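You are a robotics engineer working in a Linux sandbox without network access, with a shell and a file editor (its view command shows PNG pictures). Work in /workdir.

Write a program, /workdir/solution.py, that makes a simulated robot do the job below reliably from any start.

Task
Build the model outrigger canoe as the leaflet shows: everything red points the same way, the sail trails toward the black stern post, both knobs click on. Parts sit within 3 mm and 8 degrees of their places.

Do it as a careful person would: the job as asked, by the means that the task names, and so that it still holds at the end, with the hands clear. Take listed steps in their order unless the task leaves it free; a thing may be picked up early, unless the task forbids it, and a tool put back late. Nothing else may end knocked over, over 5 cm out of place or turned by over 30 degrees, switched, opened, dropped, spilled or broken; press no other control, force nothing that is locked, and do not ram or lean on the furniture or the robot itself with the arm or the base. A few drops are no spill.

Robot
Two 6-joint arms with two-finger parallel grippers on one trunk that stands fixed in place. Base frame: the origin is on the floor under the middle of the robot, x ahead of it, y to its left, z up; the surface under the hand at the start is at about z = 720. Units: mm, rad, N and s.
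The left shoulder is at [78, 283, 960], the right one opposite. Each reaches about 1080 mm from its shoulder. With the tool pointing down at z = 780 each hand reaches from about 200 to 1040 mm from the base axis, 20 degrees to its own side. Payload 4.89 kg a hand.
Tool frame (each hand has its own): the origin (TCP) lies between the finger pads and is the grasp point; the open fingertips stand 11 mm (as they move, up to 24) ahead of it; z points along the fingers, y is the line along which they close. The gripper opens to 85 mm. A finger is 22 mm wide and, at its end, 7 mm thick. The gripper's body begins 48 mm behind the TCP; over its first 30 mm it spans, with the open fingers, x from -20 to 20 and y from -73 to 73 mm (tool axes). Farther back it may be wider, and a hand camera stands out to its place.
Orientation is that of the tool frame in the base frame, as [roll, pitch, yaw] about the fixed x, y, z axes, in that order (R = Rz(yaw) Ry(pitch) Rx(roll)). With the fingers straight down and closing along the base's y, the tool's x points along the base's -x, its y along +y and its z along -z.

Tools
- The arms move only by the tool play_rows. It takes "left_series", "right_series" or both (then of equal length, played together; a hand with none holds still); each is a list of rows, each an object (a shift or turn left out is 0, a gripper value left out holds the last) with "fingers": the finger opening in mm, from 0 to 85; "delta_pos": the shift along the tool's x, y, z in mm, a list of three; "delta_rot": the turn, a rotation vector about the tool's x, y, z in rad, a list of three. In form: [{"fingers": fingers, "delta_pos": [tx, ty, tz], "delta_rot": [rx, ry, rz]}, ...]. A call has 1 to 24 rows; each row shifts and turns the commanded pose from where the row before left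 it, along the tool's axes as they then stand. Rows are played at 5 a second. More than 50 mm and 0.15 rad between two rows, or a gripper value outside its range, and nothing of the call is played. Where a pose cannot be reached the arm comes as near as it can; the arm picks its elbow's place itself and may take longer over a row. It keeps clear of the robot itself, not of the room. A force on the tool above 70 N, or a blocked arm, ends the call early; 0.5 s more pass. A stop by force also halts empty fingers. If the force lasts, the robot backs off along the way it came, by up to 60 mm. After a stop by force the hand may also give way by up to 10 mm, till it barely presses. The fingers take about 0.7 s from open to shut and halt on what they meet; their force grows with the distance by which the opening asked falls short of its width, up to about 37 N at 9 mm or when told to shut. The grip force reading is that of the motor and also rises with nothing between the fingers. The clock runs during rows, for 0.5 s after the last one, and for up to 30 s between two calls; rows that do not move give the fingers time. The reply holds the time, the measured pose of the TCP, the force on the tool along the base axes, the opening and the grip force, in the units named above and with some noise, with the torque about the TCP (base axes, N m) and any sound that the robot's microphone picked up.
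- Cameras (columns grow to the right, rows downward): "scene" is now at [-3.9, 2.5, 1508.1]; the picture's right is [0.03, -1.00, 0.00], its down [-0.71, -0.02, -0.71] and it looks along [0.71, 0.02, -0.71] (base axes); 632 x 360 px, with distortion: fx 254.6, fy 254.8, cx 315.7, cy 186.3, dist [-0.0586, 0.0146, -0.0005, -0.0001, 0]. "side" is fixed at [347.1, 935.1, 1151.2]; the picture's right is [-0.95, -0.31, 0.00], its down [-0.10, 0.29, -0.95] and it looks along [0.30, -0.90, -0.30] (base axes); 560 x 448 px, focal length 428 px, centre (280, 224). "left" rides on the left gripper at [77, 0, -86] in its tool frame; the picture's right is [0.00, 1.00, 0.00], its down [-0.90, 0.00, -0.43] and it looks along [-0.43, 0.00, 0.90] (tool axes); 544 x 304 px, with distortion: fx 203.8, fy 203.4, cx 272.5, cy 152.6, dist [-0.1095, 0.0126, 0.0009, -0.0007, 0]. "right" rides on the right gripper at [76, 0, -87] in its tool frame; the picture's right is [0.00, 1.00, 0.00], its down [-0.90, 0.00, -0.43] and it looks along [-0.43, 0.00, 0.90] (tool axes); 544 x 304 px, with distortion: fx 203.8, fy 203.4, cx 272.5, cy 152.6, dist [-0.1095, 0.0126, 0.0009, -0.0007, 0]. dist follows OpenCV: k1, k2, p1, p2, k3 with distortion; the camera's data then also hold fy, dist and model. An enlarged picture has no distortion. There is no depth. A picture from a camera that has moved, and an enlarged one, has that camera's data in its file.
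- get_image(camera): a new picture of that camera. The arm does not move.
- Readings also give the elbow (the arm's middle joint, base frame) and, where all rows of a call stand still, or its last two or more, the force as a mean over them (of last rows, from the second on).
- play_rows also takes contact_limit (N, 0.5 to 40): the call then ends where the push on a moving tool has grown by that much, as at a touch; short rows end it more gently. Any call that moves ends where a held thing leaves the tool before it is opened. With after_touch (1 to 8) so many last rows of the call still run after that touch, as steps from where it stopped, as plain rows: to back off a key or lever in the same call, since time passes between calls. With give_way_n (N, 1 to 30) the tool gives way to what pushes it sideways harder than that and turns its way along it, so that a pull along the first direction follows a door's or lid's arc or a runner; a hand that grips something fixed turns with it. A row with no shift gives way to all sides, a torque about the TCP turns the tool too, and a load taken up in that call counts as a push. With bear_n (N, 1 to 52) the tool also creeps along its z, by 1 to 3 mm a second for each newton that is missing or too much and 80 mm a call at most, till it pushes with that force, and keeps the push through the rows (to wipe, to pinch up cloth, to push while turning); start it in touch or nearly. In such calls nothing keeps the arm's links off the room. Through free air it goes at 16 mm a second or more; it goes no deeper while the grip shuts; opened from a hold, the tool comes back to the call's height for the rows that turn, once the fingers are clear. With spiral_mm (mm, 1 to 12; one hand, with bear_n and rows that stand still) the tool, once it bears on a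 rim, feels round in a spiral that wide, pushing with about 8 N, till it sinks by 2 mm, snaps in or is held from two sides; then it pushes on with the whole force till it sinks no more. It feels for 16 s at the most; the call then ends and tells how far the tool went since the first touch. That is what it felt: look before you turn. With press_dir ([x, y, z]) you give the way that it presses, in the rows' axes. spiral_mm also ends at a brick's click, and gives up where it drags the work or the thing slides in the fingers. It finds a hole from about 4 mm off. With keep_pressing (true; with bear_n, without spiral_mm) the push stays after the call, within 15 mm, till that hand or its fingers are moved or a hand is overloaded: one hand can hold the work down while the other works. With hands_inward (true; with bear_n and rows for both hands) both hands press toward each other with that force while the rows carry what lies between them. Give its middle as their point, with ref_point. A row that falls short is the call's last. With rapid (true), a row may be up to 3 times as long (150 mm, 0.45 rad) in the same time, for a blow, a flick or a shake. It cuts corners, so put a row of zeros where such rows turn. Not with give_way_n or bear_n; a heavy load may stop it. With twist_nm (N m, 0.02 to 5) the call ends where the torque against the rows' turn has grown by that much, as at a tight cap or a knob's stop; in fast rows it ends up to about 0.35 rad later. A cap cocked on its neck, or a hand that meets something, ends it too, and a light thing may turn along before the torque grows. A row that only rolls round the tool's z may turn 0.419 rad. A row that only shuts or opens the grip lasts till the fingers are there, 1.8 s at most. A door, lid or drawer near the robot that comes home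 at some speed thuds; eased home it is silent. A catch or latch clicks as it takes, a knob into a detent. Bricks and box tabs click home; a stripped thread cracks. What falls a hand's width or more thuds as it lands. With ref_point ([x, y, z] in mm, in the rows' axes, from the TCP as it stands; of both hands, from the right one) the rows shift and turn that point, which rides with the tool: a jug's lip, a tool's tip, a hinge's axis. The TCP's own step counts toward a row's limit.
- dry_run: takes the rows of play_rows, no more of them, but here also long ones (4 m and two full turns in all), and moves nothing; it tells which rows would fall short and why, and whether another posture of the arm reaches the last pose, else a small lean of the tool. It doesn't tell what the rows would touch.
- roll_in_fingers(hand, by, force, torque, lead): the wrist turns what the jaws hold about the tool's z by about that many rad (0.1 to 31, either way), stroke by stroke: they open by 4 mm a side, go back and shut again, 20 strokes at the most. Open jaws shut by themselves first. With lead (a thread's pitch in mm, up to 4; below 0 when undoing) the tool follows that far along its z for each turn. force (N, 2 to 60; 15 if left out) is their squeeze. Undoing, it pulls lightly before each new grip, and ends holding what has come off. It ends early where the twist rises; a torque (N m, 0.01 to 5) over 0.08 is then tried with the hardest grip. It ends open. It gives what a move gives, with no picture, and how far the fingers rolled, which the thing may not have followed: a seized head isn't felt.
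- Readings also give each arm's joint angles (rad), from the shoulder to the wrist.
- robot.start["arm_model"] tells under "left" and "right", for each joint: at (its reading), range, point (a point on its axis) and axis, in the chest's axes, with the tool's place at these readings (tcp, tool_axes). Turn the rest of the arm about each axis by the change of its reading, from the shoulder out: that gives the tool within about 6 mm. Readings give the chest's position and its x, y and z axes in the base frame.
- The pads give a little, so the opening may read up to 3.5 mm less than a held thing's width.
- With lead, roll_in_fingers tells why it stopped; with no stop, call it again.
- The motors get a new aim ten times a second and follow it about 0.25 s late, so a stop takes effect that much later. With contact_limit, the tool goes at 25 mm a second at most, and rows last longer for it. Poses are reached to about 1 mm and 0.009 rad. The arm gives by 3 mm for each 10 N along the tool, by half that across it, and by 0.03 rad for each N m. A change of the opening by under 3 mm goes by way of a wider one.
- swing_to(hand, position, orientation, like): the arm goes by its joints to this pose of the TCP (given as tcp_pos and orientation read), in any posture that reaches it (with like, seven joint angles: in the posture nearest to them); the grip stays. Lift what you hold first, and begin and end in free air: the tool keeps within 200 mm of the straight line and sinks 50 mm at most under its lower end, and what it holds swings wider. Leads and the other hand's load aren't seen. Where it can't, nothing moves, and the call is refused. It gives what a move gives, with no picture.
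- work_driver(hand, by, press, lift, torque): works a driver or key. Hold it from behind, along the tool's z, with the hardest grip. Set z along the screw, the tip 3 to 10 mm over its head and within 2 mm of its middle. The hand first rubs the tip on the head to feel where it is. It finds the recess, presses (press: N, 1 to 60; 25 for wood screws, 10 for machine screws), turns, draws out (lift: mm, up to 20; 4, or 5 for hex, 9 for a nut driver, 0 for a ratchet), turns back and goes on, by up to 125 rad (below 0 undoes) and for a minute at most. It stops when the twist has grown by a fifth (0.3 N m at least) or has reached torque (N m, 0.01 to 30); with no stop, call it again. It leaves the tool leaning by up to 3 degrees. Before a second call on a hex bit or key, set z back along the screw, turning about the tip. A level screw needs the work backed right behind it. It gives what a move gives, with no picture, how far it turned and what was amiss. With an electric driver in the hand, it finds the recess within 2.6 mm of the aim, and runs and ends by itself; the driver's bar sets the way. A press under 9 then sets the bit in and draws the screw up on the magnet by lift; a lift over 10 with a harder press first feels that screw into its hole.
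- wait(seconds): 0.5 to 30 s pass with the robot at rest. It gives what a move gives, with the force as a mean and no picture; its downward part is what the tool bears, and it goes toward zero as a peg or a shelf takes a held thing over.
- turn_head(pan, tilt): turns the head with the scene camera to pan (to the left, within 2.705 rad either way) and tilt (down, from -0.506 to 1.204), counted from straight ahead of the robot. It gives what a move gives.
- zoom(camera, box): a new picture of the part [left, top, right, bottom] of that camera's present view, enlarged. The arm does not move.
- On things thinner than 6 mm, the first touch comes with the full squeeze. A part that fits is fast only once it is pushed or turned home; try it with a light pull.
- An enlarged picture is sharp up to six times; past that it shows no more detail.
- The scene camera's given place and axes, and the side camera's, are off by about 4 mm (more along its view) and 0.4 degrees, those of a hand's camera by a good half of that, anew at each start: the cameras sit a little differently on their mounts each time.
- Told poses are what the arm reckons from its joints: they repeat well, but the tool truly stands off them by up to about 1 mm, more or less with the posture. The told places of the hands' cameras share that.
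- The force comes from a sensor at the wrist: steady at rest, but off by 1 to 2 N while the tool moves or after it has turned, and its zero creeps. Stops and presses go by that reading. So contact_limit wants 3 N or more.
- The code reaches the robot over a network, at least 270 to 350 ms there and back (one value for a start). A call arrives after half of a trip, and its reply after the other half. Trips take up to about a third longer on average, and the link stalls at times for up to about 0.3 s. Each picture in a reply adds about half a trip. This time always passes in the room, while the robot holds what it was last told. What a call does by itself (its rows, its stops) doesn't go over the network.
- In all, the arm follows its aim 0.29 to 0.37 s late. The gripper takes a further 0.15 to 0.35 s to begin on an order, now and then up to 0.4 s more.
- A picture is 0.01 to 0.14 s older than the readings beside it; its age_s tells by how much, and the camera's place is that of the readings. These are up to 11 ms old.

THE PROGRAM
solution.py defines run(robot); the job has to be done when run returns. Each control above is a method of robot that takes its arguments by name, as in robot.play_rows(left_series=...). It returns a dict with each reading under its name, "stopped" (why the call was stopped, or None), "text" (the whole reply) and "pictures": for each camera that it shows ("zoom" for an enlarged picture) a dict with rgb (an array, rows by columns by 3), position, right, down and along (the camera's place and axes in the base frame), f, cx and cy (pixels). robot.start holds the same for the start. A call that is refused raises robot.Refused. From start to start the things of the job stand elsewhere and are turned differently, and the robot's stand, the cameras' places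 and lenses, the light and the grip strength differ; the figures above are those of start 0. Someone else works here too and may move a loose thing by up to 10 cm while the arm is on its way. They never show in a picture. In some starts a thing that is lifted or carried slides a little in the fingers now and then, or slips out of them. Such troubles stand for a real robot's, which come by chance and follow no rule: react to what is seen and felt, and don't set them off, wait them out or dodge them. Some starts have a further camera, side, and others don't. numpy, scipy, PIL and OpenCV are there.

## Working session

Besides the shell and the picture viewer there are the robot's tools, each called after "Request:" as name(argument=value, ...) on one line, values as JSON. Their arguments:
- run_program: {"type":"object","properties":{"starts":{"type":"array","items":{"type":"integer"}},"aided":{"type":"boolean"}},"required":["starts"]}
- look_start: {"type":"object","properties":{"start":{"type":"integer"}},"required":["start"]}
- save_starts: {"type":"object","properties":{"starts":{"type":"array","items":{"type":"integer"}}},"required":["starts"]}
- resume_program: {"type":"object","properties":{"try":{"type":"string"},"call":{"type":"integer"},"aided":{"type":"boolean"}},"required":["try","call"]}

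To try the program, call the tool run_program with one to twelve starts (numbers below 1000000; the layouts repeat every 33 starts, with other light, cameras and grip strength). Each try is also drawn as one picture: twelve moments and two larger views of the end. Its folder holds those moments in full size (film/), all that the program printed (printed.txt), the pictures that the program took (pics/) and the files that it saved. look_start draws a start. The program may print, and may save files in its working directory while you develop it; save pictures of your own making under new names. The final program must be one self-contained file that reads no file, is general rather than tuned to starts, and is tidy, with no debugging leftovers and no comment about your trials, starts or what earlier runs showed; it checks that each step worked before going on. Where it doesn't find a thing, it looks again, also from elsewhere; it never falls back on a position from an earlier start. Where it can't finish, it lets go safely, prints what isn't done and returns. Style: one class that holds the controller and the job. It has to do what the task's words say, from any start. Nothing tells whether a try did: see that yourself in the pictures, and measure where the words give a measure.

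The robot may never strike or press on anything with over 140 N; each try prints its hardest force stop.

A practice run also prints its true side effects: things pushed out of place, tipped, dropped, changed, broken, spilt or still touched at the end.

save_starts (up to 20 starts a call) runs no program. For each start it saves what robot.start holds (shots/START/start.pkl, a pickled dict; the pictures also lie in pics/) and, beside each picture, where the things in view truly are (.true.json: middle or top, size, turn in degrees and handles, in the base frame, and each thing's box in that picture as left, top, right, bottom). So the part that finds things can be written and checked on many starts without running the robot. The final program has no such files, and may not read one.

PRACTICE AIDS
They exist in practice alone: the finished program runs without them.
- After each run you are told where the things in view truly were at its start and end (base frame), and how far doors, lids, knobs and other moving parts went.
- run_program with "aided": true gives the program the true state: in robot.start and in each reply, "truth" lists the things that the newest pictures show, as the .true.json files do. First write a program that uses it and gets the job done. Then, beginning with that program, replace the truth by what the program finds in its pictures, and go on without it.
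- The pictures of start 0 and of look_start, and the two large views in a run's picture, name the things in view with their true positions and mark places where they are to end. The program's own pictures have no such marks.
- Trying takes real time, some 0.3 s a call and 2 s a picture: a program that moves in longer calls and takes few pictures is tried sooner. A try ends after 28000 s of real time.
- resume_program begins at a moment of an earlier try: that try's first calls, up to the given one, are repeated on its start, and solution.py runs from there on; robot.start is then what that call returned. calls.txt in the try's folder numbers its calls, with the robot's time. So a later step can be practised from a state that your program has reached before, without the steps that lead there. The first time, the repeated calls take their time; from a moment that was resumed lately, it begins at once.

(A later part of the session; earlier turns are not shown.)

```bash
cd /workdir && cat src/21_find.py
```

```text
    @staticmethod
    def told_pose(picture):
        return axes_frame(picture["position"], np.array(picture["down"]), np.array(picture["along"]))

    def look(self, camera, points, margin=1.15, detail=2.8):
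        """An enlarged view from this camera that takes in these points, at up to detail pixels a mm."""
        lens = self.lenses[camera]
        pose = self.tool(camera) @ self.mount[camera] if camera in SIDE else self.told_pose(lens) @ self.trim
        local = apply(inv(pose), points)
        flat = np.clip(local[:, :2] / np.maximum(local[:, 2:], 10), (-1.2, -0.8), (1.2, 0.8))
        (k1, k2), square = lens.get("dist", (0, 0))[:2], (flat ** 2).sum(1, keepdims=True)
        pixels = flat * (1 + k1 * square + k2 * square ** 2) * lens["f"] + (lens["cx"], lens["cy"])
        size = np.array(lens["rgb"].shape[1::-1])
        share = max(*np.ptp(pixels, axis=0) / size * margin, lens["f"] / norm(local.mean(0)) / detail)
        half = size / 2 * np.clip(share, 1 / 6, 0.85)
        middle = np.clip((pixels.min(0) + pixels.max(0)) / 2, half, size - half)
        reply = self.robot.zoom(camera=camera, box=np.r_[middle - half, middle + half].round(1).tolist())
        blinds = [(finger_shape(self.opening(hand)), self.tool(hand)) for hand in SIDE
                  if hand == camera or (self.held and hand == self.held.hand)]
        return self.make_view(reply["pictures"]["zoom"], pose, blinds)

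    def calibrate(self, hand):
        """Finds how the hand's camera truly sits, from its view of the fingers."""
        self.travel(hand, axes_frame((470, 220 * SIDE[hand], self.table + 270), Y, np.array([-0.5, 0, -1])))
        for width, needed in ((80, 0.65), (60, 0.6), (70, 0.5)):
            self.set_fingers(hand, width)
            fingers, tool = finger_shape(self.opening(hand)), self.tool(hand)
            view = self.look(hand, apply(tool, corners_of(fingers[:2])), 1.15, 6)
            view.blinds = []
            for play in (5, 3, 2):
                fits = [self.fit([view], fingers[:2], tool, [play] * 3 + [0.002] * 3, [(fingers[2:], tool)],
                                 view.pose) for _ in range(3)]
                found = max(fits, key=lambda found: found.support)
                tool = found.pose
            if found.support > needed:
                self.mount[hand] = inv(tool) @ view.pose
                return
        raise RuntimeError(f"the {hand} camera does not show the fingers")

    # ------------------------------------------------------------ finding things

    def votes(self, view):
        """How much each pixel looks pale, red, brown and dark, against the table around it."""
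        if view.votes is None:
            distance = norm(self.on_level(view, view.size / 2, self.table)[0] - view.pose[:3, 3])
            shrink = np.clip(distance / view.f / 4, 0.03, 0.6)
            small = cv2.resize(view.tint, None, fx=shrink, fy=shrink, interpolation=cv2.INTER_AREA)
            light = small[small[..., 0] >= np.percentile(small[..., 0], 80) - 1.5]
            usual = np.r_[np.median(light[:, 0]), np.percentile(light[:, 1:], 35, axis=0)]
            plain = (abs(small - usual)[..., 1:] < (0.45, 0.25)).all(2) & (small[..., 0] > usual[0] - 1.1)
            plain = cv2.morphologyEx(plain.astype(np.uint8), cv2.MORPH_OPEN, np.ones((11, 11))) > 0
            nearest = ndimage.distance_transform_edt(~plain, return_distances=False, return_indices=True)
            gain = np.array([40, 120, 120], np.float32)
            ground = np.clip(small[tuple(nearest)] * gain + 128, 0, 255).astype(np.uint8)
            ground = cv2.medianBlur(np.pad(ground, ((12, 12), (12, 12), (0, 0)), "symmetric"), 25)[12:-12, 12:-12]
            ground = cv2.resize((ground - np.float32(127.5)) / gain, tuple(view.size))
            ground[..., 0] = np.maximum(ground[..., 0], usual[0] - 0.3)
            light, yellow, red = cv2.split(cv2.GaussianBlur(view.tint - ground, (0, 0), 0.8))

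            def ramp(value, low, high):
                return np.clip((value - low) / (high - low), 0, 1)

            ruddy, scarlet = ramp(red - 0.3 * yellow, 0.12, 0.22), ramp(red - 0.4 * yellow, 0.62, 0.85)
            pale = ramp(yellow, 0.09, 0.22) * (1 - ruddy)
            view.votes = cv2.merge([pale, scarlet, ruddy - scarlet, ramp(-light, 0.6, 1.2) * (1 - ruddy - pale)])
        return view.votes

    def cover(self, view, shape, pose):
        """Pixels spread over a shape as this view shows it, their depths and colours, and its area."""
        drawn = self.project(view, apply(pose, corners_of(shape)))
        pixels = np.stack(np.meshgrid(*np.linspace(drawn.min(0), drawn.max(0), 40).T), 2).reshape(-1, 2)
        depth, colour, _ = self.trace(view, pixels, [(shape, pose)])
        own = colour != TABLE
        area = np.prod(np.ptp(drawn, axis=0) / 39 / view.f) * (depth[own] ** 2).sum()
        return pixels[own], depth[own], colour[own], area

    def propose(self, view, shape, pose, turns, place, known=False):
        """Turns and slides a shape over a place, to where the colours suit it; (merit, pose), best first."""
        votes = self.votes(view)
        if view.known is not known:
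            view.known = known
            view.merits = 1.2 * votes + 0.6 * votes[..., :3].sum(2, keepdims=True) + 0.3 * votes[..., 3:] - 0.8
            view.merits[known] = view.merits[[0, -1]] = view.merits[:, [0, -1]] = -0.05
        pixels, depth, colour, area = self.cover(view, shape, pose)
        few = self.random.permutation(len(pixels))[:int(700 / np.sqrt(len(turns) + 8))]
        points = view.pose[:3, 3] + self.rays(view, pixels[few]) * depth[few, None]
        pivot, layers = frame(apply(pose, middle_of(shape))), np.minimum(colour[few], DARK) - 1
        target, results = self.project(view, place), [(0.0, pose)]
        for turn in turns if len(few) else ():
            change = pivot @ frame(turn=Z * turn) @ inv(pivot)
            turned = apply(change, points)
            drawn = self.project(view, turned)
            columns, rows = (np.clip(along + (aim + 0.5 - along[:, None]), 0, size - 1).astype(int)
                             for along, aim, size in zip(drawn.T, target, view.size))
            merits = view.merits[rows, columns, layers].mean(1)
            anchor = turned[merits.argmax()]
            shift = self.on_level(view, target, anchor[2])[0] - anchor
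            results.append((merits.max() * area, frame(shift) @ change @ pose))
        return sorted(results, key=lambda result: -result[0])

    def check(self, view, shape, pose, spread, others, pivot=None):
        """Fits a shape, and adds how much of it is in sight and how well edges and colours agree."""
        found = self.fit([view], shape, pose, spread, others, pivot)
        found.seen, found.belief = 0.0, 0.0
        pixels, depth, colour, _ = self.cover(view, shape, found.pose)
        shown = (((pixels > 0) & (pixels < view.size - 1)).all(1)
                 & (self.trace(view, pixels, [*others, *view.blinds])[0] > depth - 1))
        if found.count and shown.any():
            column, row = np.rint(pixels[shown]).astype(int).T
            votes, colour = self.votes(view)[row, column], colour[shown]
            agreement = min(1.0, 0.3 + 1.4 * votes[np.arange(len(votes)), np.minimum(colour, DARK) - 1].mean())
            if (colour == RED).sum() > 3:
                agreement *= min(1.0, 0.5 + 1.5 * votes[colour == RED, 1:3].sum(1).mean())
            agreement *= max(0.5, 1 - 4 * (votes[:, 1] * (colour == PALE)).mean())
            found.seen, found.belief = shown.mean(), found.support * agreement
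        return found

    def check_lying(self, view, kind, pose, others):
        """Checks a part on its support; the float also end for end."""
        middle = frame(apply(pose, middle_of(kind.shape)))
        fits = [self.check(view, kind.shape, middle @ spin @ inv(middle) @ pose, (2.5, 2.5, 0.3, 0.008, 0.008, 0.05), others)
                for spin in spins(2 if kind.name == "float" else 1)]
        return max(fits, key=lambda found: found.belief)

    def is_vacant(self, kind, pose):
        """Whether nothing known stands where this part would."""
        balls = part_balls(kind.name)
        cores = apply(pose, np.r_[balls[:, :3], [middle_of(kind.shape)]])[:, None]
        inside = gap_to_bodies(cores, [2], self.bodies(), np.ones(len(cores))) < 0
        return inside.mean() < 0.35 and not inside[-1]

    def ground_under(self, point):
        """The height of the table, stand or block under a point."""
        for name, slab in (("hull", HULL[1]), ("block", BLOCK[0])):
            if name in self.fixtures:
                local = apply(inv(self.fixtures[name]), point)[:2]
                if (local > slab.low[:2]).all() and (local < slab.high[:2]).all():
                    return self.table + slab.high[2]
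        return self.table

    def blobs(self, view, mask, least):
        """The thickest places of the patches in a mask that cover over least mm2, largest first."""
        count, labels, stats, _ = cv2.connectedComponentsWithStats(mask.astype(np.uint8))
        thickness = cv2.distanceTransform(np.pad(mask, 1).astype(np.uint8), cv2.DIST_L2, 3)[1:-1, 1:-1]
        cores = np.reshape(ndimage.maximum_position(thickness, labels, range(count)), (-1, 2))[1:, ::-1]
        places = self.on_level(view, cores, self.table + 12)
        areas = stats[1:, 4] * (norm(places - view.pose[:3, 3], axis=1) / view.f) ** 2
        return [places[i] for i in np.argsort(-areas) if areas[i] > least]

    def explained(self, view):
        """The pixels that show a known thing or lie outside the work area."""
        rows, columns = np.mgrid[1:view.size[1]:3, 1:view.size[0]:3]
        pixels = np.c_[columns.ravel(), rows.ravel()].astype(float)
        colour = self.trace(view, pixels, self.bodies() + self.keep_out() + view.blinds)[1]
        spots = apply(inv(self.fixtures["hull"]), self.on_level(view, pixels, self.table))[:, :2]
        outside = ((spots < WORK_AREA[0]) | (spots > WORK_AREA[1])).any(1)
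        mask = (outside | (colour != TABLE)).reshape(rows.shape).astype(np.uint8)
        bare = (~outside & (colour == DARK)).reshape(rows.shape).astype(np.uint8)
        return [cv2.resize(layer, tuple(view.size)) for layer in (mask - bare, mask)]

    def discover(self, view, names):
        """Adds parts of these kinds for the coloured patches that nothing known accounts for."""
        votes, tried, masks = self.votes(view), [], None
        scale = view.f / norm(self.on_level(view, view.size / 2, self.table)[0] - view.pose[:3, 3])
        brush = np.ones((2 * int(1.5 * scale) + 3,) * 2, np.uint8)
        coloured, dark = (cv2.morphologyEx((layer > 0.5).astype(np.uint8), cv2.MORPH_OPEN, brush[1:-1, 1:-1]) > 0
                          for layer in (votes[..., :3].sum(2), votes[..., 3] * ("stern post" in names)))
        for _ in range(14):
            masks = masks or [cv2.dilate(mask, brush) > 0 for mask in self.explained(view)]
            places = [place for place in self.blobs(view, (coloured & ~masks[0]) | (dark & ~masks[1]), 50)
                      if all(norm(place - other) > 8 for other in tried)]
            if not places:
                return
            tried.append(places[0])
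            part = self.identify(view, names, places[0], masks[0] | (dark & masks[1]))
            if part:
                self.loose.append(part)
                masks = None

    def identify(self, view, names, place, known):
        """The part of one of these kinds that lies at a place, if any fits."""
        ground, guesses = frame((*place[:2], self.ground_under(place))), []
        for kind in (KINDS[name] for name in names):
            count = 24 + int(np.ptp(corners_of(kind.shape), axis=0).max() / 6)
            for number, rest in enumerate(kind.rests):
                turns = headings(kind, rest, count)
                usual = number < kind.usual
                for _, pose in self.propose(view, kind.shape, ground @ rest, turns, place, known)[:min(len(turns), 3)]:
                    merit, pose = self.propose(view, kind.shape, pose, np.array([-2, 0, 2]) / count, place, known)[0]
                    guesses.append((merit * (1 if usual else 0.8), kind, pose, usual))
        guesses.sort(key=lambda guess: -guess[0])
        best, part, tried = 0, None, []
        for merit, kind, pose, usual in guesses:
            if merit > max(0.6 * guesses[0][0], 40) and tried.count(kind.name) < 3:
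                tried.append(kind.name)
                found = self.check_lying(view, kind, pose, self.bodies())
                if found.belief > max(0.45, best / merit) and found.seen > 0.6 and self.is_vacant(kind, found.pose):
                    best = found.belief * merit
                    part = sighting(kind, found.pose, found.belief * found.seen, usual and kind.name not in self.upset)
        return part

    def missing(self):
        """The kinds of which fewer parts are known for sure than the kit has."""
        sure = [part for part in self.loose if part.belief > SURE]
        known = [part.kind.name for part in (*sure, *self.built.values(), self.held) if part]
        return [name for name, kind in KINDS.items() if known.count(name) < kind.count]

    def forget(self, part):
        self.loose = [other for other in self.loose if other is not part]

    def observe(self, view, target=None):
        """Brings what is known about the things in this view up to date; of a target more is asked."""
        for name, pose in list(self.fixtures.items()):
            if name != "hull":
                found = self.fit([view], FIXTURES[name], pose, (3, 3, 0.1, 1e-3, 1e-3, 0.01), self.bodies(name))
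                if found.support > 0.5 and found.count > 120:
                    self.fixtures[name] = found.pose
        doubtful = []
        for part in sorted(self.loose, key=lambda part: part.belief):
            found = self.check_lying(view, part.kind, part.pose, self.bodies(part))
            if found.seen > 0.45 and found.belief > 0.36:
                faded = part is target and found.belief < 0.7 * part.belief
                part.pose, part.belief = found.pose, max(part.belief, found.belief * found.seen)
                if found.seen > 0.75 and (faded or part.belief < SURE + 0.05):
                    self.forget(part)
                    doubtful.append(part)
            elif found.seen > 0.45 and (part is target or found.belief < 0.3):
                self.forget(part)
        for name, place in IN_BLOCK:
            if "block" in self.fixtures and name in self.missing():
                found = self.check_lying(view, KINDS[name], self.fixtures["block"] @ place, self.bodies())
                if found.seen > 0.6 and found.belief > 0.36 and self.is_vacant(KINDS[name], frame(Z * 6) @ found.pose):
                    self.loose.append(sighting(KINDS[name], found.pose, found.belief + 0.1, plain=True))
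        built = [part.kind.name for part in self.built.values()]
        alike = [name for name in ("float", "boom", "seat", "strut", "knob", "prow board")
                 if built.count(name) < KINDS[name].count]
        self.discover(view, sorted({*alike, *self.missing()}))
        self.loose += [part for part in doubtful if self.is_vacant(part.kind, frame(Z * 3) @ part.pose)]

    def guess_fixture(self, view, shape, colour):
        """The likeliest poses of a large thing, going by the patches of its colour."""
        mask = cv2.morphologyEx((colour > 0.5).astype(np.uint8), cv2.MORPH_OPEN, np.ones((7, 7), np.uint8))
        guesses = []
        for place in [place for place in self.blobs(view, mask, 1500) if 400 < place[0] < 1200][:6]:
            pose = frame((*place[:2], self.table)) @ frame(-middle_of(shape) * (1, 1, 0))
            for _, pose in self.propose(view, shape, pose, np.arange(36) * np.pi / 18, place)[:3]:
                for _ in range(2):
                    merit, pose = self.propose(view, shape, pose, (-0.06, 0, 0.06), place)[0]
                guesses.append((merit, pose))
        return [pose for _, pose in sorted(guesses, key=lambda guess: -guess[0])[:8]]

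    def confirm_fixture(self, view, name, shape, poses):
        """Fits a large thing's edges from these poses, and keeps the best fit if it is a clear one."""
        for play, keep in ((14, 4), (10, 2), (4, 1)):
            fits = [self.fit([view], shape, pose, (play, play, 0.1, 1e-3, 1e-3, play / 200), self.bodies(name))
                    for pose in poses if self.in_picture(view, apply(pose, corners_of(shape))).mean() > 0.7]
            fits.sort(key=lambda found: -found.support)
            poses = [found.pose for found in fits[:keep]]
        self.trace_fixture(name, fits)
        if not fits or fits[0].support < CLEAR_FIT[name]:
            return False
        self.move_fixture(name, poses[0])
        return True

    def find_fixture(self, view, name):
        """Looks for a large thing where it last was and where colours suggest, then all over its side."""
        shape, votes = FIXTURES[name], self.votes(view)
        poses = [self.fixtures[name]] if name in self.fixtures else []
        if name == "hull":
            return self.confirm_fixture(view, name, shape, poses + self.guess_fixture(
                view, shape, votes[..., 1:3].sum(2)))
        if name == "block" and not poses:
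            shape = BLOCK + [solid(piece.colour, apply(place, piece.points))
                             for kind, place in IN_BLOCK[:3] for piece in SHAPES[kind]]
            poses = self.guess_fixture(view, shape, votes[..., 1:].sum(2))
        spots = product(*map(range, *BESIDE[name], (40, 40)), [0])
        return "hull" in self.fixtures and (self.confirm_fixture(view, name, shape, poses) or self.confirm_fixture(
            view, name, FIXTURES[name], [self.fixtures["hull"] @ frame(spot) for spot in spots]))

    def move_fixture(self, name, pose):
        if name == "hull":
            for part in self.built.values():
                part.pose = pose @ inv(self.fixtures[name]) @ part.pose
        self.fixtures[name] = pose

    def overview(self):
        """Finds the hull, the parts block, the leaflet and the rack with the head's camera."""
        for hand in SIDE:
            self.park(hand)
        unseen = list(FIXTURES)
        field = [(600, 600, self.table), (600, -650, self.table), (1100, 0, self.table + 250)]
        for pan in (0.0, 0.25, -0.25, 0.05):
            if unseen:
                self.state = self.robot.turn_head(pan=pan, tilt=0.8)
                self.lenses["scene"] = self.robot.get_image(camera="scene")["pictures"]["scene"]
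                view = self.look("scene", apply(frame(turn=Z * pan), field), 1.0)
                unseen = [name for name in unseen if not self.find_fixture(view, name)]
        for name in ("hull", "block", "leaflet"):
            if name not in self.fixtures:
                raise RuntimeError(f"the {name} is not to be seen")

    def look_round(self):
        self.overview()
        self.survey()

    def survey(self):
        """Looks the whole table over with the head's camera."""
        for ys, x in product(((-130, 400), (-400, -60)), (-280, 30, 340)):
            corners = list(product((x - 260, x + 260), ys, [0]))
            self.observe(self.look("scene", apply(self.fixtures["hull"], corners), 1.0))

    def peer(self, point, distance, without=None, earlier=()):
        """Brings a hand's camera to a clear view of a point, unlike the earlier views; tells which hand."""
        ways = [(0, 0), *product((0.25, 0.5, 0.75, 1.0), np.arange(12) * np.pi / 6)]
        slants = np.array([slant for slant, _ in ways])
        outward = np.array([(np.sin(s) * np.cos(a), np.sin(s) * np.sin(a), np.cos(s)) for s, a in ways])
        near_gap, far_gap = (gap_to_bodies(point + outward[:, None] * steps[:, None], np.ones(len(steps)),
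                                           self.bodies(without), np.full(len(ways), float(ROOMY)))
                             for steps in (np.arange(10, 30, 4), np.arange(30, distance, 8)))
        cameras = np.array([axes_frame(point + way * distance * far, Y, -way) @ spin @ frame(turn=X * -0.12)
                            for way in outward for far in (1, 1.4) for spin in spins(12)])
        alike = sum(outward @ unit(view.pose[:3, 3] - point) > 0.8 for view in earlier)
        demerits = (np.repeat(4 * slants + 8 * (near_gap < 0) + 0.5 * (ROOMY - far_gap) + 10 * alike, 24)
                    + np.tile(np.repeat((0, 2), 12), len(ways)))
        choices = []
        for hand in SIDE:
            tools = cameras @ inv(self.mount[hand])
            joints, good = joints_for(hand, tools)
            good[good] = self.room(hand, joints[good], self.load_balls(hand)) >= ROOMY
            effort = 0.6 * norm((joints - self.joints(hand)) * JOINT_COST, axis=1)
            effort += norm(point - arm_root(hand)) / 50 + self.random.uniform(0, 0.5, len(tools))
            choices += [(demerits[i] + effort[i], hand, tools[i]) for i in np.flatnonzero(good)]
        if not choices:
            raise RuntimeError("no camera can be brought to look there")
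        _, hand, tool = min(choices, key=lambda choice: choice[0])
        self.park(OTHER[hand])
        self.travel(hand, tool)
        return hand

    def inspect(self, point, radius):
        """Takes a close look at the table around a point."""
        hand = self.peer(point, 110 + radius)
        self.observe(self.look(hand, ring(point, radius), 1.0))

    def measure_hull(self):
        """Measures the hull from close by, and corrects the head's camera and its findings by that."""
        for _ in range(3):
            rough = self.fixtures["hull"]
            hand = self.peer(apply(rough, (0, -45, DECK)), 230)
            view = self.look(hand, apply(rough, corners_of(HULL)), 1.05)
            found = self.check(view, HULL, rough, (8, 8, 0.1, 1e-4, 1e-4, 0.02), self.bodies("hull"))
            if found.belief > 0.4:
                break
        else:
            raise RuntimeError("the hull cannot be measured")
        head = self.told_pose(self.lenses["scene"])
        before, self.fixtures["hull"] = head @ self.trim, found.pose
        self.trim = inv(head) @ found.pose @ inv(rough) @ before
        view = self.view_canoe()
        self.trim = inv(head) @ view.pose
        for _, pose in self.bodies("hull"):
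            pixel = self.project(view, apply(view.pose @ inv(before), pose[:3, 3]))
            pose[:3, 3] = self.on_level(view, pixel, pose[2, 3])[0]

    def measure_table(self, hand):
        """Finds the table's height by a light touch of the fingertips at a free spot."""
        tip = fingertip(0) - 0.7
        tool = axes_frame(self.free_spots()[0] + Z * tip, Y, -Z)
        self.set_fingers(hand, 0)
        self.travel(hand, frame(Z * 60) @ tool)
        self.glide(hand, frame(Z * 12) @ tool)
        if not self.feel(hand, frame(Z * -15) @ tool, 1.0, 4):
            raise RuntimeError("the table is not where it is seen")
        rise = self.tool(hand)[2, 3] - tip - self.table
        self.table += rise
        self.fixtures = {name: frame(Z * rise) @ pose for name, pose in self.fixtures.items()}
        for part in self.loose:
            part.pose = frame(Z * rise) @ part.pose
        self.glide(hand, frame(Z * 60) @ tool)

    def search(self, names):
        """Looks for parts with the hands' cameras, first where the head's camera cannot see."""
        spots = apply(self.fixtures["hull"], list(product(*map(range, *WORK_AREA, (30, 30)), [8])))
        eye = np.array(self.lenses["scene"]["position"])
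        sight = spots[:, None] + unit(eye - spots)[:, None] * np.arange(0, 380, 8)[:, None]
        hidden = gap_to_bodies(sight, np.full(sight.shape[1], 8), self.bodies(), np.ones(len(spots))) < 0
        taken = gap_to_bodies(sight[:, :1], [7], [(LEAFLET, self.fixtures["leaflet"])], np.ones(len(spots))) < 0
        promise = np.where(hidden, 1.0, 0.03) * ~taken
        promise[[self.ground_under(spot) > self.table for spot in spots]] *= 0.2
        for part in self.loose:
            if part.belief <= SURE:
                promise[norm(spots - part.pose[:3, 3], axis=1) < 90] += 4 if part.kind.name in names else 1
        near = cdist(spots, spots) < 110
        while set(names) & set(self.missing()) and (near @ promise).max() > 0.25:
            best = (near @ promise * ~taken).argmax()
            promise[near[best]] = 0
            self.succeeds(self.inspect, spots[best], 130)
            for name in names:
                self.resolve_doubts(name)
```

```bash
cd /workdir && cat src/22_examine.py; sed -n 1,300p src/30_job.py
```

```text
    def colour_clues(self, view):
        """At every other pixel: how far off the known things are, and what speaks for each colour."""
        rows, columns = np.mgrid[:view.size[1]:2, :view.size[0]:2]
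        depth, colour, _ = (found.reshape(*rows.shape, -1) for found in self.trace(
            view, np.c_[columns.ravel(), rows.ravel()].astype(float), self.bodies() + view.blinds))
        light, votes = view.tint[::2, ::2, 0], self.votes(view)[::2, ::2]
        darker = cv2.morphologyEx(cv2.medianBlur(light, 5), cv2.MORPH_BLACKHAT, np.ones((25, 25)))
        signs = 2 * np.dstack([votes @ LOOKS_LIKE, np.clip(3 * darker - 0.7, 0, 1) * votes[..., 3]]) - 1
        expected = (colour == np.arange(PALE, PAD)) | (colour == PAD) | (colour == PAPER)
        return view, depth[..., 0], np.where(expected, np.minimum(signs, 0), signs)

    def colour_merit(self, clues, points, colours):
        """How far the clues bear out that there is something of these colours at these points."""
        merit = -1.0 * (points[..., 2] < self.table)
        for view, depth, signs in clues:
            pixels = np.clip(self.project(view, points) + 1, 0, view.size - 1).astype(int) // 2
            row, column = pixels[..., 1], pixels[..., 0]
            shown = norm(points - view.pose[:3, 3], axis=-1) < depth[row, column] + 2
            shown &= self.in_picture(view, points)
            merit += np.where(shown, signs[row, column, colours - 1], -0.2) / len(clues)
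        return merit

    def guess_poses(self, clues, kind, rest, spots):
        """Unlike poses in which a part best suits the clues: near one of its rests or, without one, anyhow."""
        (marks, colours), random = marks_of(kind.name), self.random
        turns, up = Rotation.from_quat(random.normal(size=(3000, 4))).as_matrix(), np.zeros(3)
        if rest is not None:
            turns = Rotation.from_rotvec(Z * random.uniform(-HALF, HALF, (3000, 1))).as_matrix() @ rest[:3, :3]
            up = rest[2, :3]
        shifts = random.choice(spots, 3000) - np.einsum("nij,nj->ni", turns, random.choice(marks, 3000))
        for play, keep, brood in ((0, 60, 1), (8, 30, 40), (6, 20, 60), (4, 16, 80), (2.5, 16, 80), (1.5, 16, 80)):
            steps = play * random.normal(size=(len(turns), brood, 6)) * np.linspace(0, 1, brood)[:, None]
            swings = Rotation.from_rotvec(steps[..., 3:].reshape(-1, 3) / (20 + norm(marks, axis=1).max()))
            turns = swings.as_matrix() @ np.repeat(turns, brood, 0)
            shifts = (shifts[:, None] + steps[..., :3]).reshape(-1, 3)
            merit = self.colour_merit(clues, marks @ turns.transpose(0, 2, 1) + shifts[:, None], colours)
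            merit = (merit.mean(1) + 0.2 * turns[:, 2] @ up).reshape(-1, brood)
            best = (merit.argmax(1) + brood * np.arange(len(merit)))[np.argsort(-merit.max(1))[:keep]]
            turns, shifts = turns[best], shifts[best]
        points = marks @ turns.transpose(0, 2, 1) + shifts[:, None]
        repeated = np.tril(norm(points - points[:, None], axis=3).max(2) < 4, -1).any(1)
        return [axes_frame(shift, *turn.T[1:]) @ frame(-middle_of(kind.shape))
                for turn, shift in zip(turns[~repeated], shifts[~repeated])][:6]

    def settle(self, kind, pose):
        """The pose in which a part lies flat on its support, if it nearly does."""
        middle = apply(pose, middle_of(kind.shape))
        ground = (*middle[:2], self.ground_under(middle))
        flat = [axes_frame(ground, (pose @ inv(rest @ same))[:3, 1], Z) @ rest @ same
                for rest, same in product(kind.rests, kind.same)]
        moves = [norm(apply(other - pose, corners_of(kind.shape)), axis=1).max() for other in flat]
        return flat[np.argmin(moves)] if min(moves) < 3.5 else pose

    def best_pose(self, views, clues, kind, guesses):
        """Fits a part from each guess. Edges that are found speak for a pose, the others against it."""
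        (marks, colours), others, poses, figures = marks_of(kind.name), self.bodies(), [], []
        spread = np.repeat((1, 1 / min(40, norm(marks, axis=1).max())), 3)
        for pose in guesses:
            for play in (3.5, 1.5):
                pose = self.fit(views, kind.shape, pose, play * spread, others).pose
            checks = [self.check(view, kind.shape, pose, (1, 1, 0.1, 1e-3, 1e-3, 1e-3), others) for view in views]
            poses.append(pose)
            figures.append((sum((found.belief - 0.35) * found.count for found in checks),
                            sum(found.count for found in checks) + 1,
                            self.colour_merit(clues, apply(pose, marks + middle_of(kind.shape)), colours).mean()))
        edges, counts, colour = np.transpose(figures)
        merits = edges / counts.max() + 0.3 * colour
        self.trace_recognise(kind, list(zip(merits, poses)))
        return merits.max(), poses[merits.argmax()]

    def recognise(self, views, kind, point, radius, guesses):
        """How well, and in what pose near a point, several views show a part."""
        clues, (marks, colours) = [self.colour_clues(view) for view in views], marks_of(kind.name)
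        spots = self.random.uniform((-1, -1, 0), 1, (60000, 3)) * (radius, radius, 90) + (*point[:2], self.table)
        chance = np.exp(9 * self.colour_merit(clues, spots, np.bincount(colours).argmax()))
        spots = self.random.choice(spots, 3000, p=chance / chance.sum())
        guesses = sum((self.guess_poses(clues, kind, rest, spots) for rest in (*kind.rests, None)), guesses)
        middle = frame(middle_of(kind.shape))
        rivals = self.best_pose(views, clues, kind, guesses)[1] @ middle @ SQUARE_TURNS
        ups = np.concatenate([rest[2, :3] @ kind.same[:, :3, :3] for rest in kind.rests])
        merits = self.colour_merit(clues, carried(rivals, marks), colours).mean(1)
        merits += 0.3 * (rivals[:, 2, :3] @ ups.T).max(1)
        return self.best_pose(views, clues, kind, rivals[merits > merits.max() - 0.2] @ inv(middle))

    def examine(self, kind, place, part=None):
        """Looks from three sides for a part that may lie in any way: near a place, or where it was seen."""
        points = ring(place, 140)
        if part:
            points = apply(part.pose, corners_of(kind.shape))
            points += 20 * unit(points - place)
        radius, views = norm(points - place, axis=1).max(), []
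        for _ in range(3):
            views.append(self.look(self.peer(place, 140 + 0.7 * radius, part, views), points, 1.0))
        self.forget(part)
        trusted = [other for name in KINDS for other in self.candidates(name) if other.belief > SURE]
        doubtful, self.loose = [other for other in self.loose if id(other) not in map(id, trusted)], trusted
        merit, pose = self.recognise(views, kind, place, radius, [part.pose] if part else [])
        if merit > (0.24 if part else 0.12):
            self.loose.append(sighting(kind, self.settle(kind, pose), 0.6, plain=bool(part)))
        self.loose += [other for other in doubtful if self.is_vacant(other.kind, frame(Z * 3) @ other.pose)]

    # ------------------------------------------------------------ planning

    def place_of(self, number):
        return self.fixtures["hull"] @ frame(STEPS[number][1])

    def awkwardness(self, hand, part, poses, grips, widths, rise, turn=0):
        """How awkward each grip is on the part at each of these poses, and the tool's pose for it.

        The hand must also be free to come and go along its fingers, and to rise with the part.
        A turn swings it about the vertical through its fingertips.
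        """
        same = part.kind.same
        tools = np.array(poses)[:, None, None] @ (same @ grips[:, None] @ frame(Z * 20))
        tools[..., :3] = frame(turn=Z * turn) @ tools[..., :3]
        tools[..., 3] -= 20 * tools[..., 2]
        flat, openings = tools.reshape(-1, 4, 4), np.tile(np.repeat(widths, len(same)), len(poses))
        tilt = np.arccos(np.clip(-flat[:, 2, 2], -1, 1))
        gaps, strain = np.where(tilt < QUARTER + 0.05, ROOMY, -1.0), np.zeros(len(flat))
        bodies = self.bodies(part) + self.keep_out()
        for (back, up), width in product(((0, 0), (BACK_OFF, 0), (0, rise), (BACK_OFF / 2, 0), (0, rise / 2)),
                                         set(widths)):
            live = np.flatnonzero((gaps > 0) & (openings == width))
            joints, good = joints_for(hand, frame(Z * up) @ flat[live] @ frame(-Z * back))
            gaps[live[~good]], live, joints = -1, live[good], joints[good]
            if len(live):
                margins = np.minimum(joints - JOINT_LOW, JOINT_HIGH - joints)
                strain[live] = np.maximum(strain[live], np.exp(-margins / 0.15).sum(1)
                                          + 0.03 * norm(joints - self.joints(hand), axis=1))
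                centres, radii = self.arm_balls(hand, joints, hand_balls(opening_for(width)))
                low = (centres[..., 2] - radii).min(1) < self.table - 0.1
                gaps[live] = gap_to_bodies(centres, radii, bodies, np.where(low, -ROOMY, gaps[live]))
        costs = np.where(gaps > 0, tilt + tilt ** 2 + 3 * strain + 4 * np.exp(-abs(gaps) / 4), np.inf)
        costs = costs.reshape(tools.shape[:3])
        return costs.min(2), np.take_along_axis(tools, costs.argmin(2)[..., None, None, None], 2)[:, :, 0]

    def free_spots(self, without=None):
        """Spots on the table in front of the stand, the roomiest first."""
        spots = apply(self.fixtures["hull"], list(product((0, -80, 80, -160, 160), (-270, -330), [0])))
        room = sum(gap_to_bodies(spots[:, None], [reach], self.bodies(without), np.full(len(spots), 99.0))
                   for reach in (30, 55, 80))
        return spots[np.argsort(-room, kind="stable")]

    def stages(self, part):
        """Poses in which a part could be set down on a free spot."""
        kind, balls = part.kind, part_balls(part.kind.name)
        poses = np.array([frame(spot, Z * turn) @ rest for spot in self.free_spots(part)[:3:2]
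                          for rest in kind.rests for turn in headings(kind, rest, 8)])
        gaps = gap_to_bodies(carried(poses, balls), balls[:, 3] + 20, self.bodies(part), np.ones(len(poses)))
        return poses[gaps >= min(gaps.max(), 0)]

    def placing_costs(self, hand, part, number, poses):
        """How awkward it is to build a part in with each of its grips; a poor hold weighs heavily here."""
        grips, rise = grips_of(part.kind.name), part.kind.depth + HOVER
        costs = self.awkwardness(hand, part, [self.place_of(number)], poses, grips.widths, rise)[0][0]
        return costs + 1.5 * grips.demerits + grips.demerits ** 2

    def best_stage(self, hand, part, number, poses, widths, costs):
        """Where, and with which of these grips, to set a part down so that it can be built in from there."""
        stages, grips = self.stages(part), grips_of(part.kind.name)
        onward = np.full(len(stages), 5.0 * DETOUR)
        for taker in SIDE:
            put = self.placing_costs(taker, part, number, grips.poses)
            best = np.argsort(put)[:40]
            take = self.awkwardness(taker, part, stages, grips.poses[best], grips.widths[best], LIFT)[0]
            onward = np.minimum(onward, (take + put[best]).min(1))
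        total, tools = self.awkwardness(hand, part, stages, poses, widths, LIFT)
        total += costs + onward[:, None]
        stage, index = np.unravel_index(total.argmin(), total.shape)
        return SimpleNamespace(cost=total.min(), index=index, pose=stages[stage], tool=tools[stage, index])

    def best_meeting(self, hand, part, number, poses, widths, costs):
        """Where, and with which of these grips, to offer a part to the other hand, and how that takes it."""
        taker, grips = OTHER[hand], grips_of(part.kind.name)
        put = np.where(grips.plain, 0, 1) + self.placing_costs(taker, part, number, grips.poses)
        takes = np.argsort(put)[:40]
        middle = apply(self.fixtures["hull"], (0, -270, 110 + np.ptp(corners_of(part.kind.shape)[:, 2]) / 2))
        meetings = np.array([frame(middle * (1, 0, 1), X * roll) @ turn @ frame(-middle_of(part.kind.shape))
                             for roll in (0, 0.39, 0.79, -0.39) for turn in SQUARE_TURNS])
        lone = SimpleNamespace(kind=SimpleNamespace(same=np.eye(4)[None]))
        give, offers = self.awkwardness(hand, lone, meetings, poses, widths, 0)
        take, reaches = self.awkwardness(taker, lone, meetings, grips.poses[takes], grips.widths[takes], 0)
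        gaps = np.zeros((len(poses), len(takes)))
        for (i, j), _ in np.ndenumerate(gaps):
            own, other = hand_balls(opening_for(widths[i])), hand_balls(opening_for(grips.widths[takes[j]]))
            gaps[i, j] = gap_to_balls(carried(poses[[i]], own), own[:, 3],
                                      apply(grips.poses[takes[j]], other[:, :3]), other[:, 3])[0]
        wrists = [SIDE[hand] * (tools[..., 1, 3] - TOOL_LENGTH * tools[..., 1, 2]) for tools in (offers, reaches)]
        total = ((give / 2 + costs)[:, :, None] + (take / 2 + put[takes])[:, None] + 12 * np.exp(-abs(gaps) / 8)
                 + np.where((gaps > 5) & (wrists[0][:, :, None] - wrists[1][:, None] > 200), 0, np.inf))
        meeting, index, j = np.unravel_index(total.argmin(), total.shape)
        return SimpleNamespace(cost=total.min(), index=index, tool=offers[meeting, index],
                               grip=grips.poses[takes[j]], width=grips.widths[takes[j]])

    def takes(self, hand, part, skews):
        """For each grip on a lying part: its awkwardness, the tool's pose, the resulting grip and the span.

        With a skew (turn, lean, nod) the open fingers stand askew to the part, and straighten it as they shut.
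        """
        grips, balls, options = grips_of(part.kind.name), part_balls(part.kind.name), []
        for turn, lean, nod in skews:
            spans = grips.widths / np.cos(turn) + 22 * np.tan(abs(turn)) + 8 * abs(lean)
            tips = grips.poses @ [frame(Z * (20 - abs(lean) * (width / 2 + 12) - abs(nod) * 11), Y * nod)
                                  for width in grips.widths]
            poses = tips @ frame(turn=X * lean) @ frame(Z * -20)
            (costs,), (tools,) = self.awkwardness(hand, part, [part.pose], poses, spans, LIFT, turn)
            if lean:
                swung = gap_to_bodies(carried(tools @ inv(poses), balls), balls[:, 3] - 6, self.bodies(part),
                                      np.ones(len(tools)))
                good = (swung > 0) & (grips.widths < 40) & (grips.widths * abs(lean) < 5)
                good &= clears(part.kind.name, inv(part.pose) @ tools, spans)
                costs += np.where(good, DETOUR + 10 * abs(turn) + 20 * abs(lean), np.inf)
            options.append((costs, tools, tips @ frame(Z * -20), spans))
        best = np.argmin([option[0] for option in options], axis=0)
        return [np.array(column)[best, np.arange(len(best))] for column in zip(*options)]

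    def routes(self, part, number):
        """Ways to pick a part up for a step, each with what is to be done with it next.

        Only if no plain way is good is it handed over, set down, or gripped askew.
        """
        grips, routes = grips_of(part.kind.name), []
        changes = ((None, None), (self.hand_over, self.best_meeting), (self.set_down, self.best_stage))
        for askew in (0, 0.5, 1, 1, 1, 1):
            skews = self.random.uniform(-askew, askew, (40 if askew else 1, 3)) * (0.6, 0.27, 0.09)
            takes = {hand: self.takes(hand, part, skews) for hand in SIDE}
            for change, planner in changes:
                for hand, (costs, tools, poses, spans) in takes.items():
                    best = np.argsort(costs + grips.demerits)[:30]
                    if not np.isfinite(costs[best[0]]):
                        continue
                    if change:
                        plan = planner(hand, part, number, poses[best], grips.widths[best],
                                       (costs + grips.demerits)[best])
                        index, cost = best[plan.index], plan.cost + DETOUR
                    else:
                        total = costs + self.placing_costs(hand, part, number, poses)
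                        index, cost = total.argmin(), total.min()
                    if np.isfinite(cost):
                        routes.append(SimpleNamespace(
                            cost=cost, part=part, hand=hand, change=change, tool=tools[index], grip=poses[index],
                            width=grips.widths[index], opening=opening_for(spans[index])))
                if any(route.cost < DETOUR + (15 if change else 4) for route in routes):
                    return routes
            if routes and askew:
                break
        return routes

    # ------------------------------------------------------------ handling

    def candidates(self, name):
        """The parts of a kind that are best seen, as many as are still to be built."""
        wanted = KINDS[name].count - sum(part.kind.name == name for part in self.built.values())
        return sorted((part for part in self.loose if part.kind.name == name), key=lambda part: -part.belief)[:wanted]

    def resolve_doubts(self, name):
        for part in self.candidates(name):
            if not part.plain or part.belief <= SURE:
                self.succeeds(self.examine, part.kind, centre_of(part), part)

    def find(self, name):
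        """Makes sure of the parts of a kind, looking ever more thoroughly while one is missing."""
        suspicions, nooks = ([(self.examine, KINDS[name], place) for place in places] for places in (
            self.upset.get(name, ()), [apply(self.fixtures[fixture], spot) for fixture, spot in NOOKS]))
        self.resolve_doubts(name)
        for look in ((self.look_round,), *suspicions, (self.search, [name]), *nooks):
            if name in self.missing():
                self.succeeds(*look)
                self.resolve_doubts(name)
        if not self.candidates(name):
            raise RuntimeError(f"no {name} is to be seen")

    def line_up(self, route):
        """Brings the hand before its part and looks; tells whether that still lies there within reach."""
        hand, part, before = route.hand, route.part, route.part.pose
        self.park(OTHER[hand])
        if abs(self.opening(hand) - route.opening) > 1.5:
            self.set_fingers(hand, route.opening)
        self.travel(hand, route.tool @ frame(-Z * BACK_OFF))
        around = apply(route.tool, ring(Z * 20, 40))
        self.observe(self.look(hand, np.r_[apply(before, corners_of(part.kind.shape)), around]), part)
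        route.tool = part.pose @ inv(before) @ route.tool
        return (id(part) in map(id, self.loose) and norm(turn_of(inv(before) @ part.pose)) < 0.3
                and self.is_clear(hand, route.tool, route.opening, part, 1))

    def approach(self, number):
        """Chooses a part and a route for this step, and lines a hand up with it."""
        name = STEPS[number][0]
        for _ in range(6):
            self.find(name)
            routes = [route for part in self.candidates(name) for route in self.routes(part, number)]
            if not routes:
                for part in self.candidates(name):
                    part.plain = False
                raise RuntimeError(f"no grip reaches the {name}")
            route = min(routes, key=lambda route: route.cost + 20 * (route.part.belief <= SURE))
            if self.line_up(route):
                return route
            if all(norm(centre_of(part) - centre_of(route.part)) > 130 for part in self.candidates(name)):
                self.inspect(centre_of(route.part), 150)
        raise RuntimeError(f"the {name} does not stay in its place")

    def is_clear(self, hand, tool, opening, without, slack):
        """Whether the hand reaches a pose and fits there, give or take some slack."""
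        balls = hand_balls(opening)
        tools = np.array([tool @ frame(-Z * back) for back in (0, BACK_OFF / 2)])
        joints = joints_for(hand, tools)[0]
        return (np.minimum(joints - JOINT_LOW, JOINT_HIGH - joints).min() > -0.12 and gap_to_bodies(
            carried(tools, balls), balls[:, 3], self.bodies(without), np.ones(2)).min() > -slack)

    def is_firm(self, hold):
        return -4 < self.opening(hold.hand) - hold.width < 2.5

    def holding(self):
        """Makes sure that the part still sits between the fingers."""
        held = self.held
        if self.opening(held.hand) < max(held.width - SQUEEZE, 0) + 1.5:
            self.held = None
        if not self.is_firm(held):
            raise RuntimeError(f"the {held.kind.name} has slipped")

    def grasp(self, hand, kind, tool, grip, width):
        """Moves in along the fingers and shuts them; gives the hold if the part is between them."""
        self.trail.append(tool[:3, 3])
        self.glide(hand, tool @ frame(-Z * (BACK_OFF - 8)))
        if not self.feel(hand, tool, 4, 8):
            opening = self.opening(hand)
            self.set_fingers(hand, max(width - SQUEEZE, 0))
            miss = inv(tool) @ self.tool(hand)
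            hold = SimpleNamespace(hand=hand, kind=kind, width=width,
                                   grip=grip @ frame(miss[:3, 3] * (1, 0, 1), turn_of(miss) * Y))
            if self.is_firm(hold):
                return hold
            self.set_fingers(hand, min(opening, 85))
        self.glide(hand, tool @ frame(-Z * BACK_OFF), 8)
        raise RuntimeError(f"the fingers did not get hold of the {kind.name}")

    def pick(self, route):
        self.forget(route.part)
        self.held = self.grasp(route.hand, route.part.kind, route.tool, route.grip, route.width)
        if self.feel(route.hand, frame(Z * 22) @ route.tool, 5, 9):
            self.release()
            raise RuntimeError(f"the {route.part.kind.name} does not come free")
        self.glide(route.hand, frame(Z * LIFT) @ route.tool)
        self.holding()

    def held_pose(self):
        return self.tool(self.held.hand) @ inv(self.held.grip)

    def measure_grip(self, views):
        """Finds how the part sits between the fingers; it takes clear signs to believe in a slide or a spin."""
        held, tool, pose = self.held, self.tool(self.held.hand), self.held_pose()
        pinch = apply(tool, Z * (fingertip(held.width) - 5))
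        seen_from = axes_frame(pinch, tool[:3, 1], pinch - views[0].pose[:3, 3])
        upright = frame(pinch - pose[:3, 3]) @ pose
        depth = 1 if len(views) == 1 else 3
        guesses = (((0.9, 0.3, 0.3 * depth, 0.006 * depth, 0.012 * depth, 0.01 * depth), seen_from),
                   ((3.5, 0.5, 1.2 * depth, 0.02, 0.12, 0.06), seen_from),
                   ((0.6, 0.6, 0.6, 0.01, 0.01, 0.15), upright))
        fits = [self.fit(views, held.kind.shape, pose, spread, self.bodies(), pivot) for spread, pivot in guesses]
        benefit = 0.03 if held.kind.name == "boom" else 0.14 / depth
        found = max(fits, key=lambda found: found.support + benefit * (found is fits[0]))
        if found.support > 0.25:
            held.grip = inv(found.pose) @ tool
        return found

    def release(self, next_hold=None):
        hand, width = self.held.hand, self.held.width
        self.set_fingers(hand, min(max(opening_for(width) - 2, self.opening(hand) + 5), 85))
        self.held = next_hold
        self.glide(hand, self.aim[hand] @ frame(-Z * BACK_OFF), 8)

    def lay_aside(self):
        """Lowers whatever is between the fingers to a free spot, however it hangs, and lets go."""
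        hand, tool = self.held.hand, self.tool(self.held.hand)
        corners = apply(self.held_pose(), corners_of(self.held.kind.shape))
        tool = frame(self.free_spots()[0] - (*corners[:, :2].mean(0), corners[:, 2].min())) @ tool
        self.travel(hand, frame(Z * 60) @ tool)
        self.feel(hand, frame(Z * -20) @ tool, 2, 4)
        self.release()

    def set_down(self, number):
        """Lays the held part on the table, if possible so that the next grip for its step will be easy."""
        held = self.held
        stage = self.best_stage(held.hand, held, number, held.grip[None], [held.width], 0)
        if not (np.isfinite(stage.cost) and self.is_firm(held)):
            return self.lay_aside()
        self.travel(held.hand, frame(Z * LIFT) @ stage.tool)
        self.holding()
        self.feel(held.hand, frame(Z * -1) @ stage.tool, 2, 4)
        self.loose.append(sighting(held.kind, stage.pose))
        self.release()

    def hand_over(self, number):
        """Passes the held part to the other hand, in a grip that can build it in."""
        held, taker = self.held, OTHER[self.held.hand]
        meeting = self.best_meeting(held.hand, held, number, held.grip[None], [held.width], 0)
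        if not np.isfinite(meeting.cost):
            raise RuntimeError(f"the {held.kind.name} cannot be handed over")
        self.travel(held.hand, meeting.tool)
```

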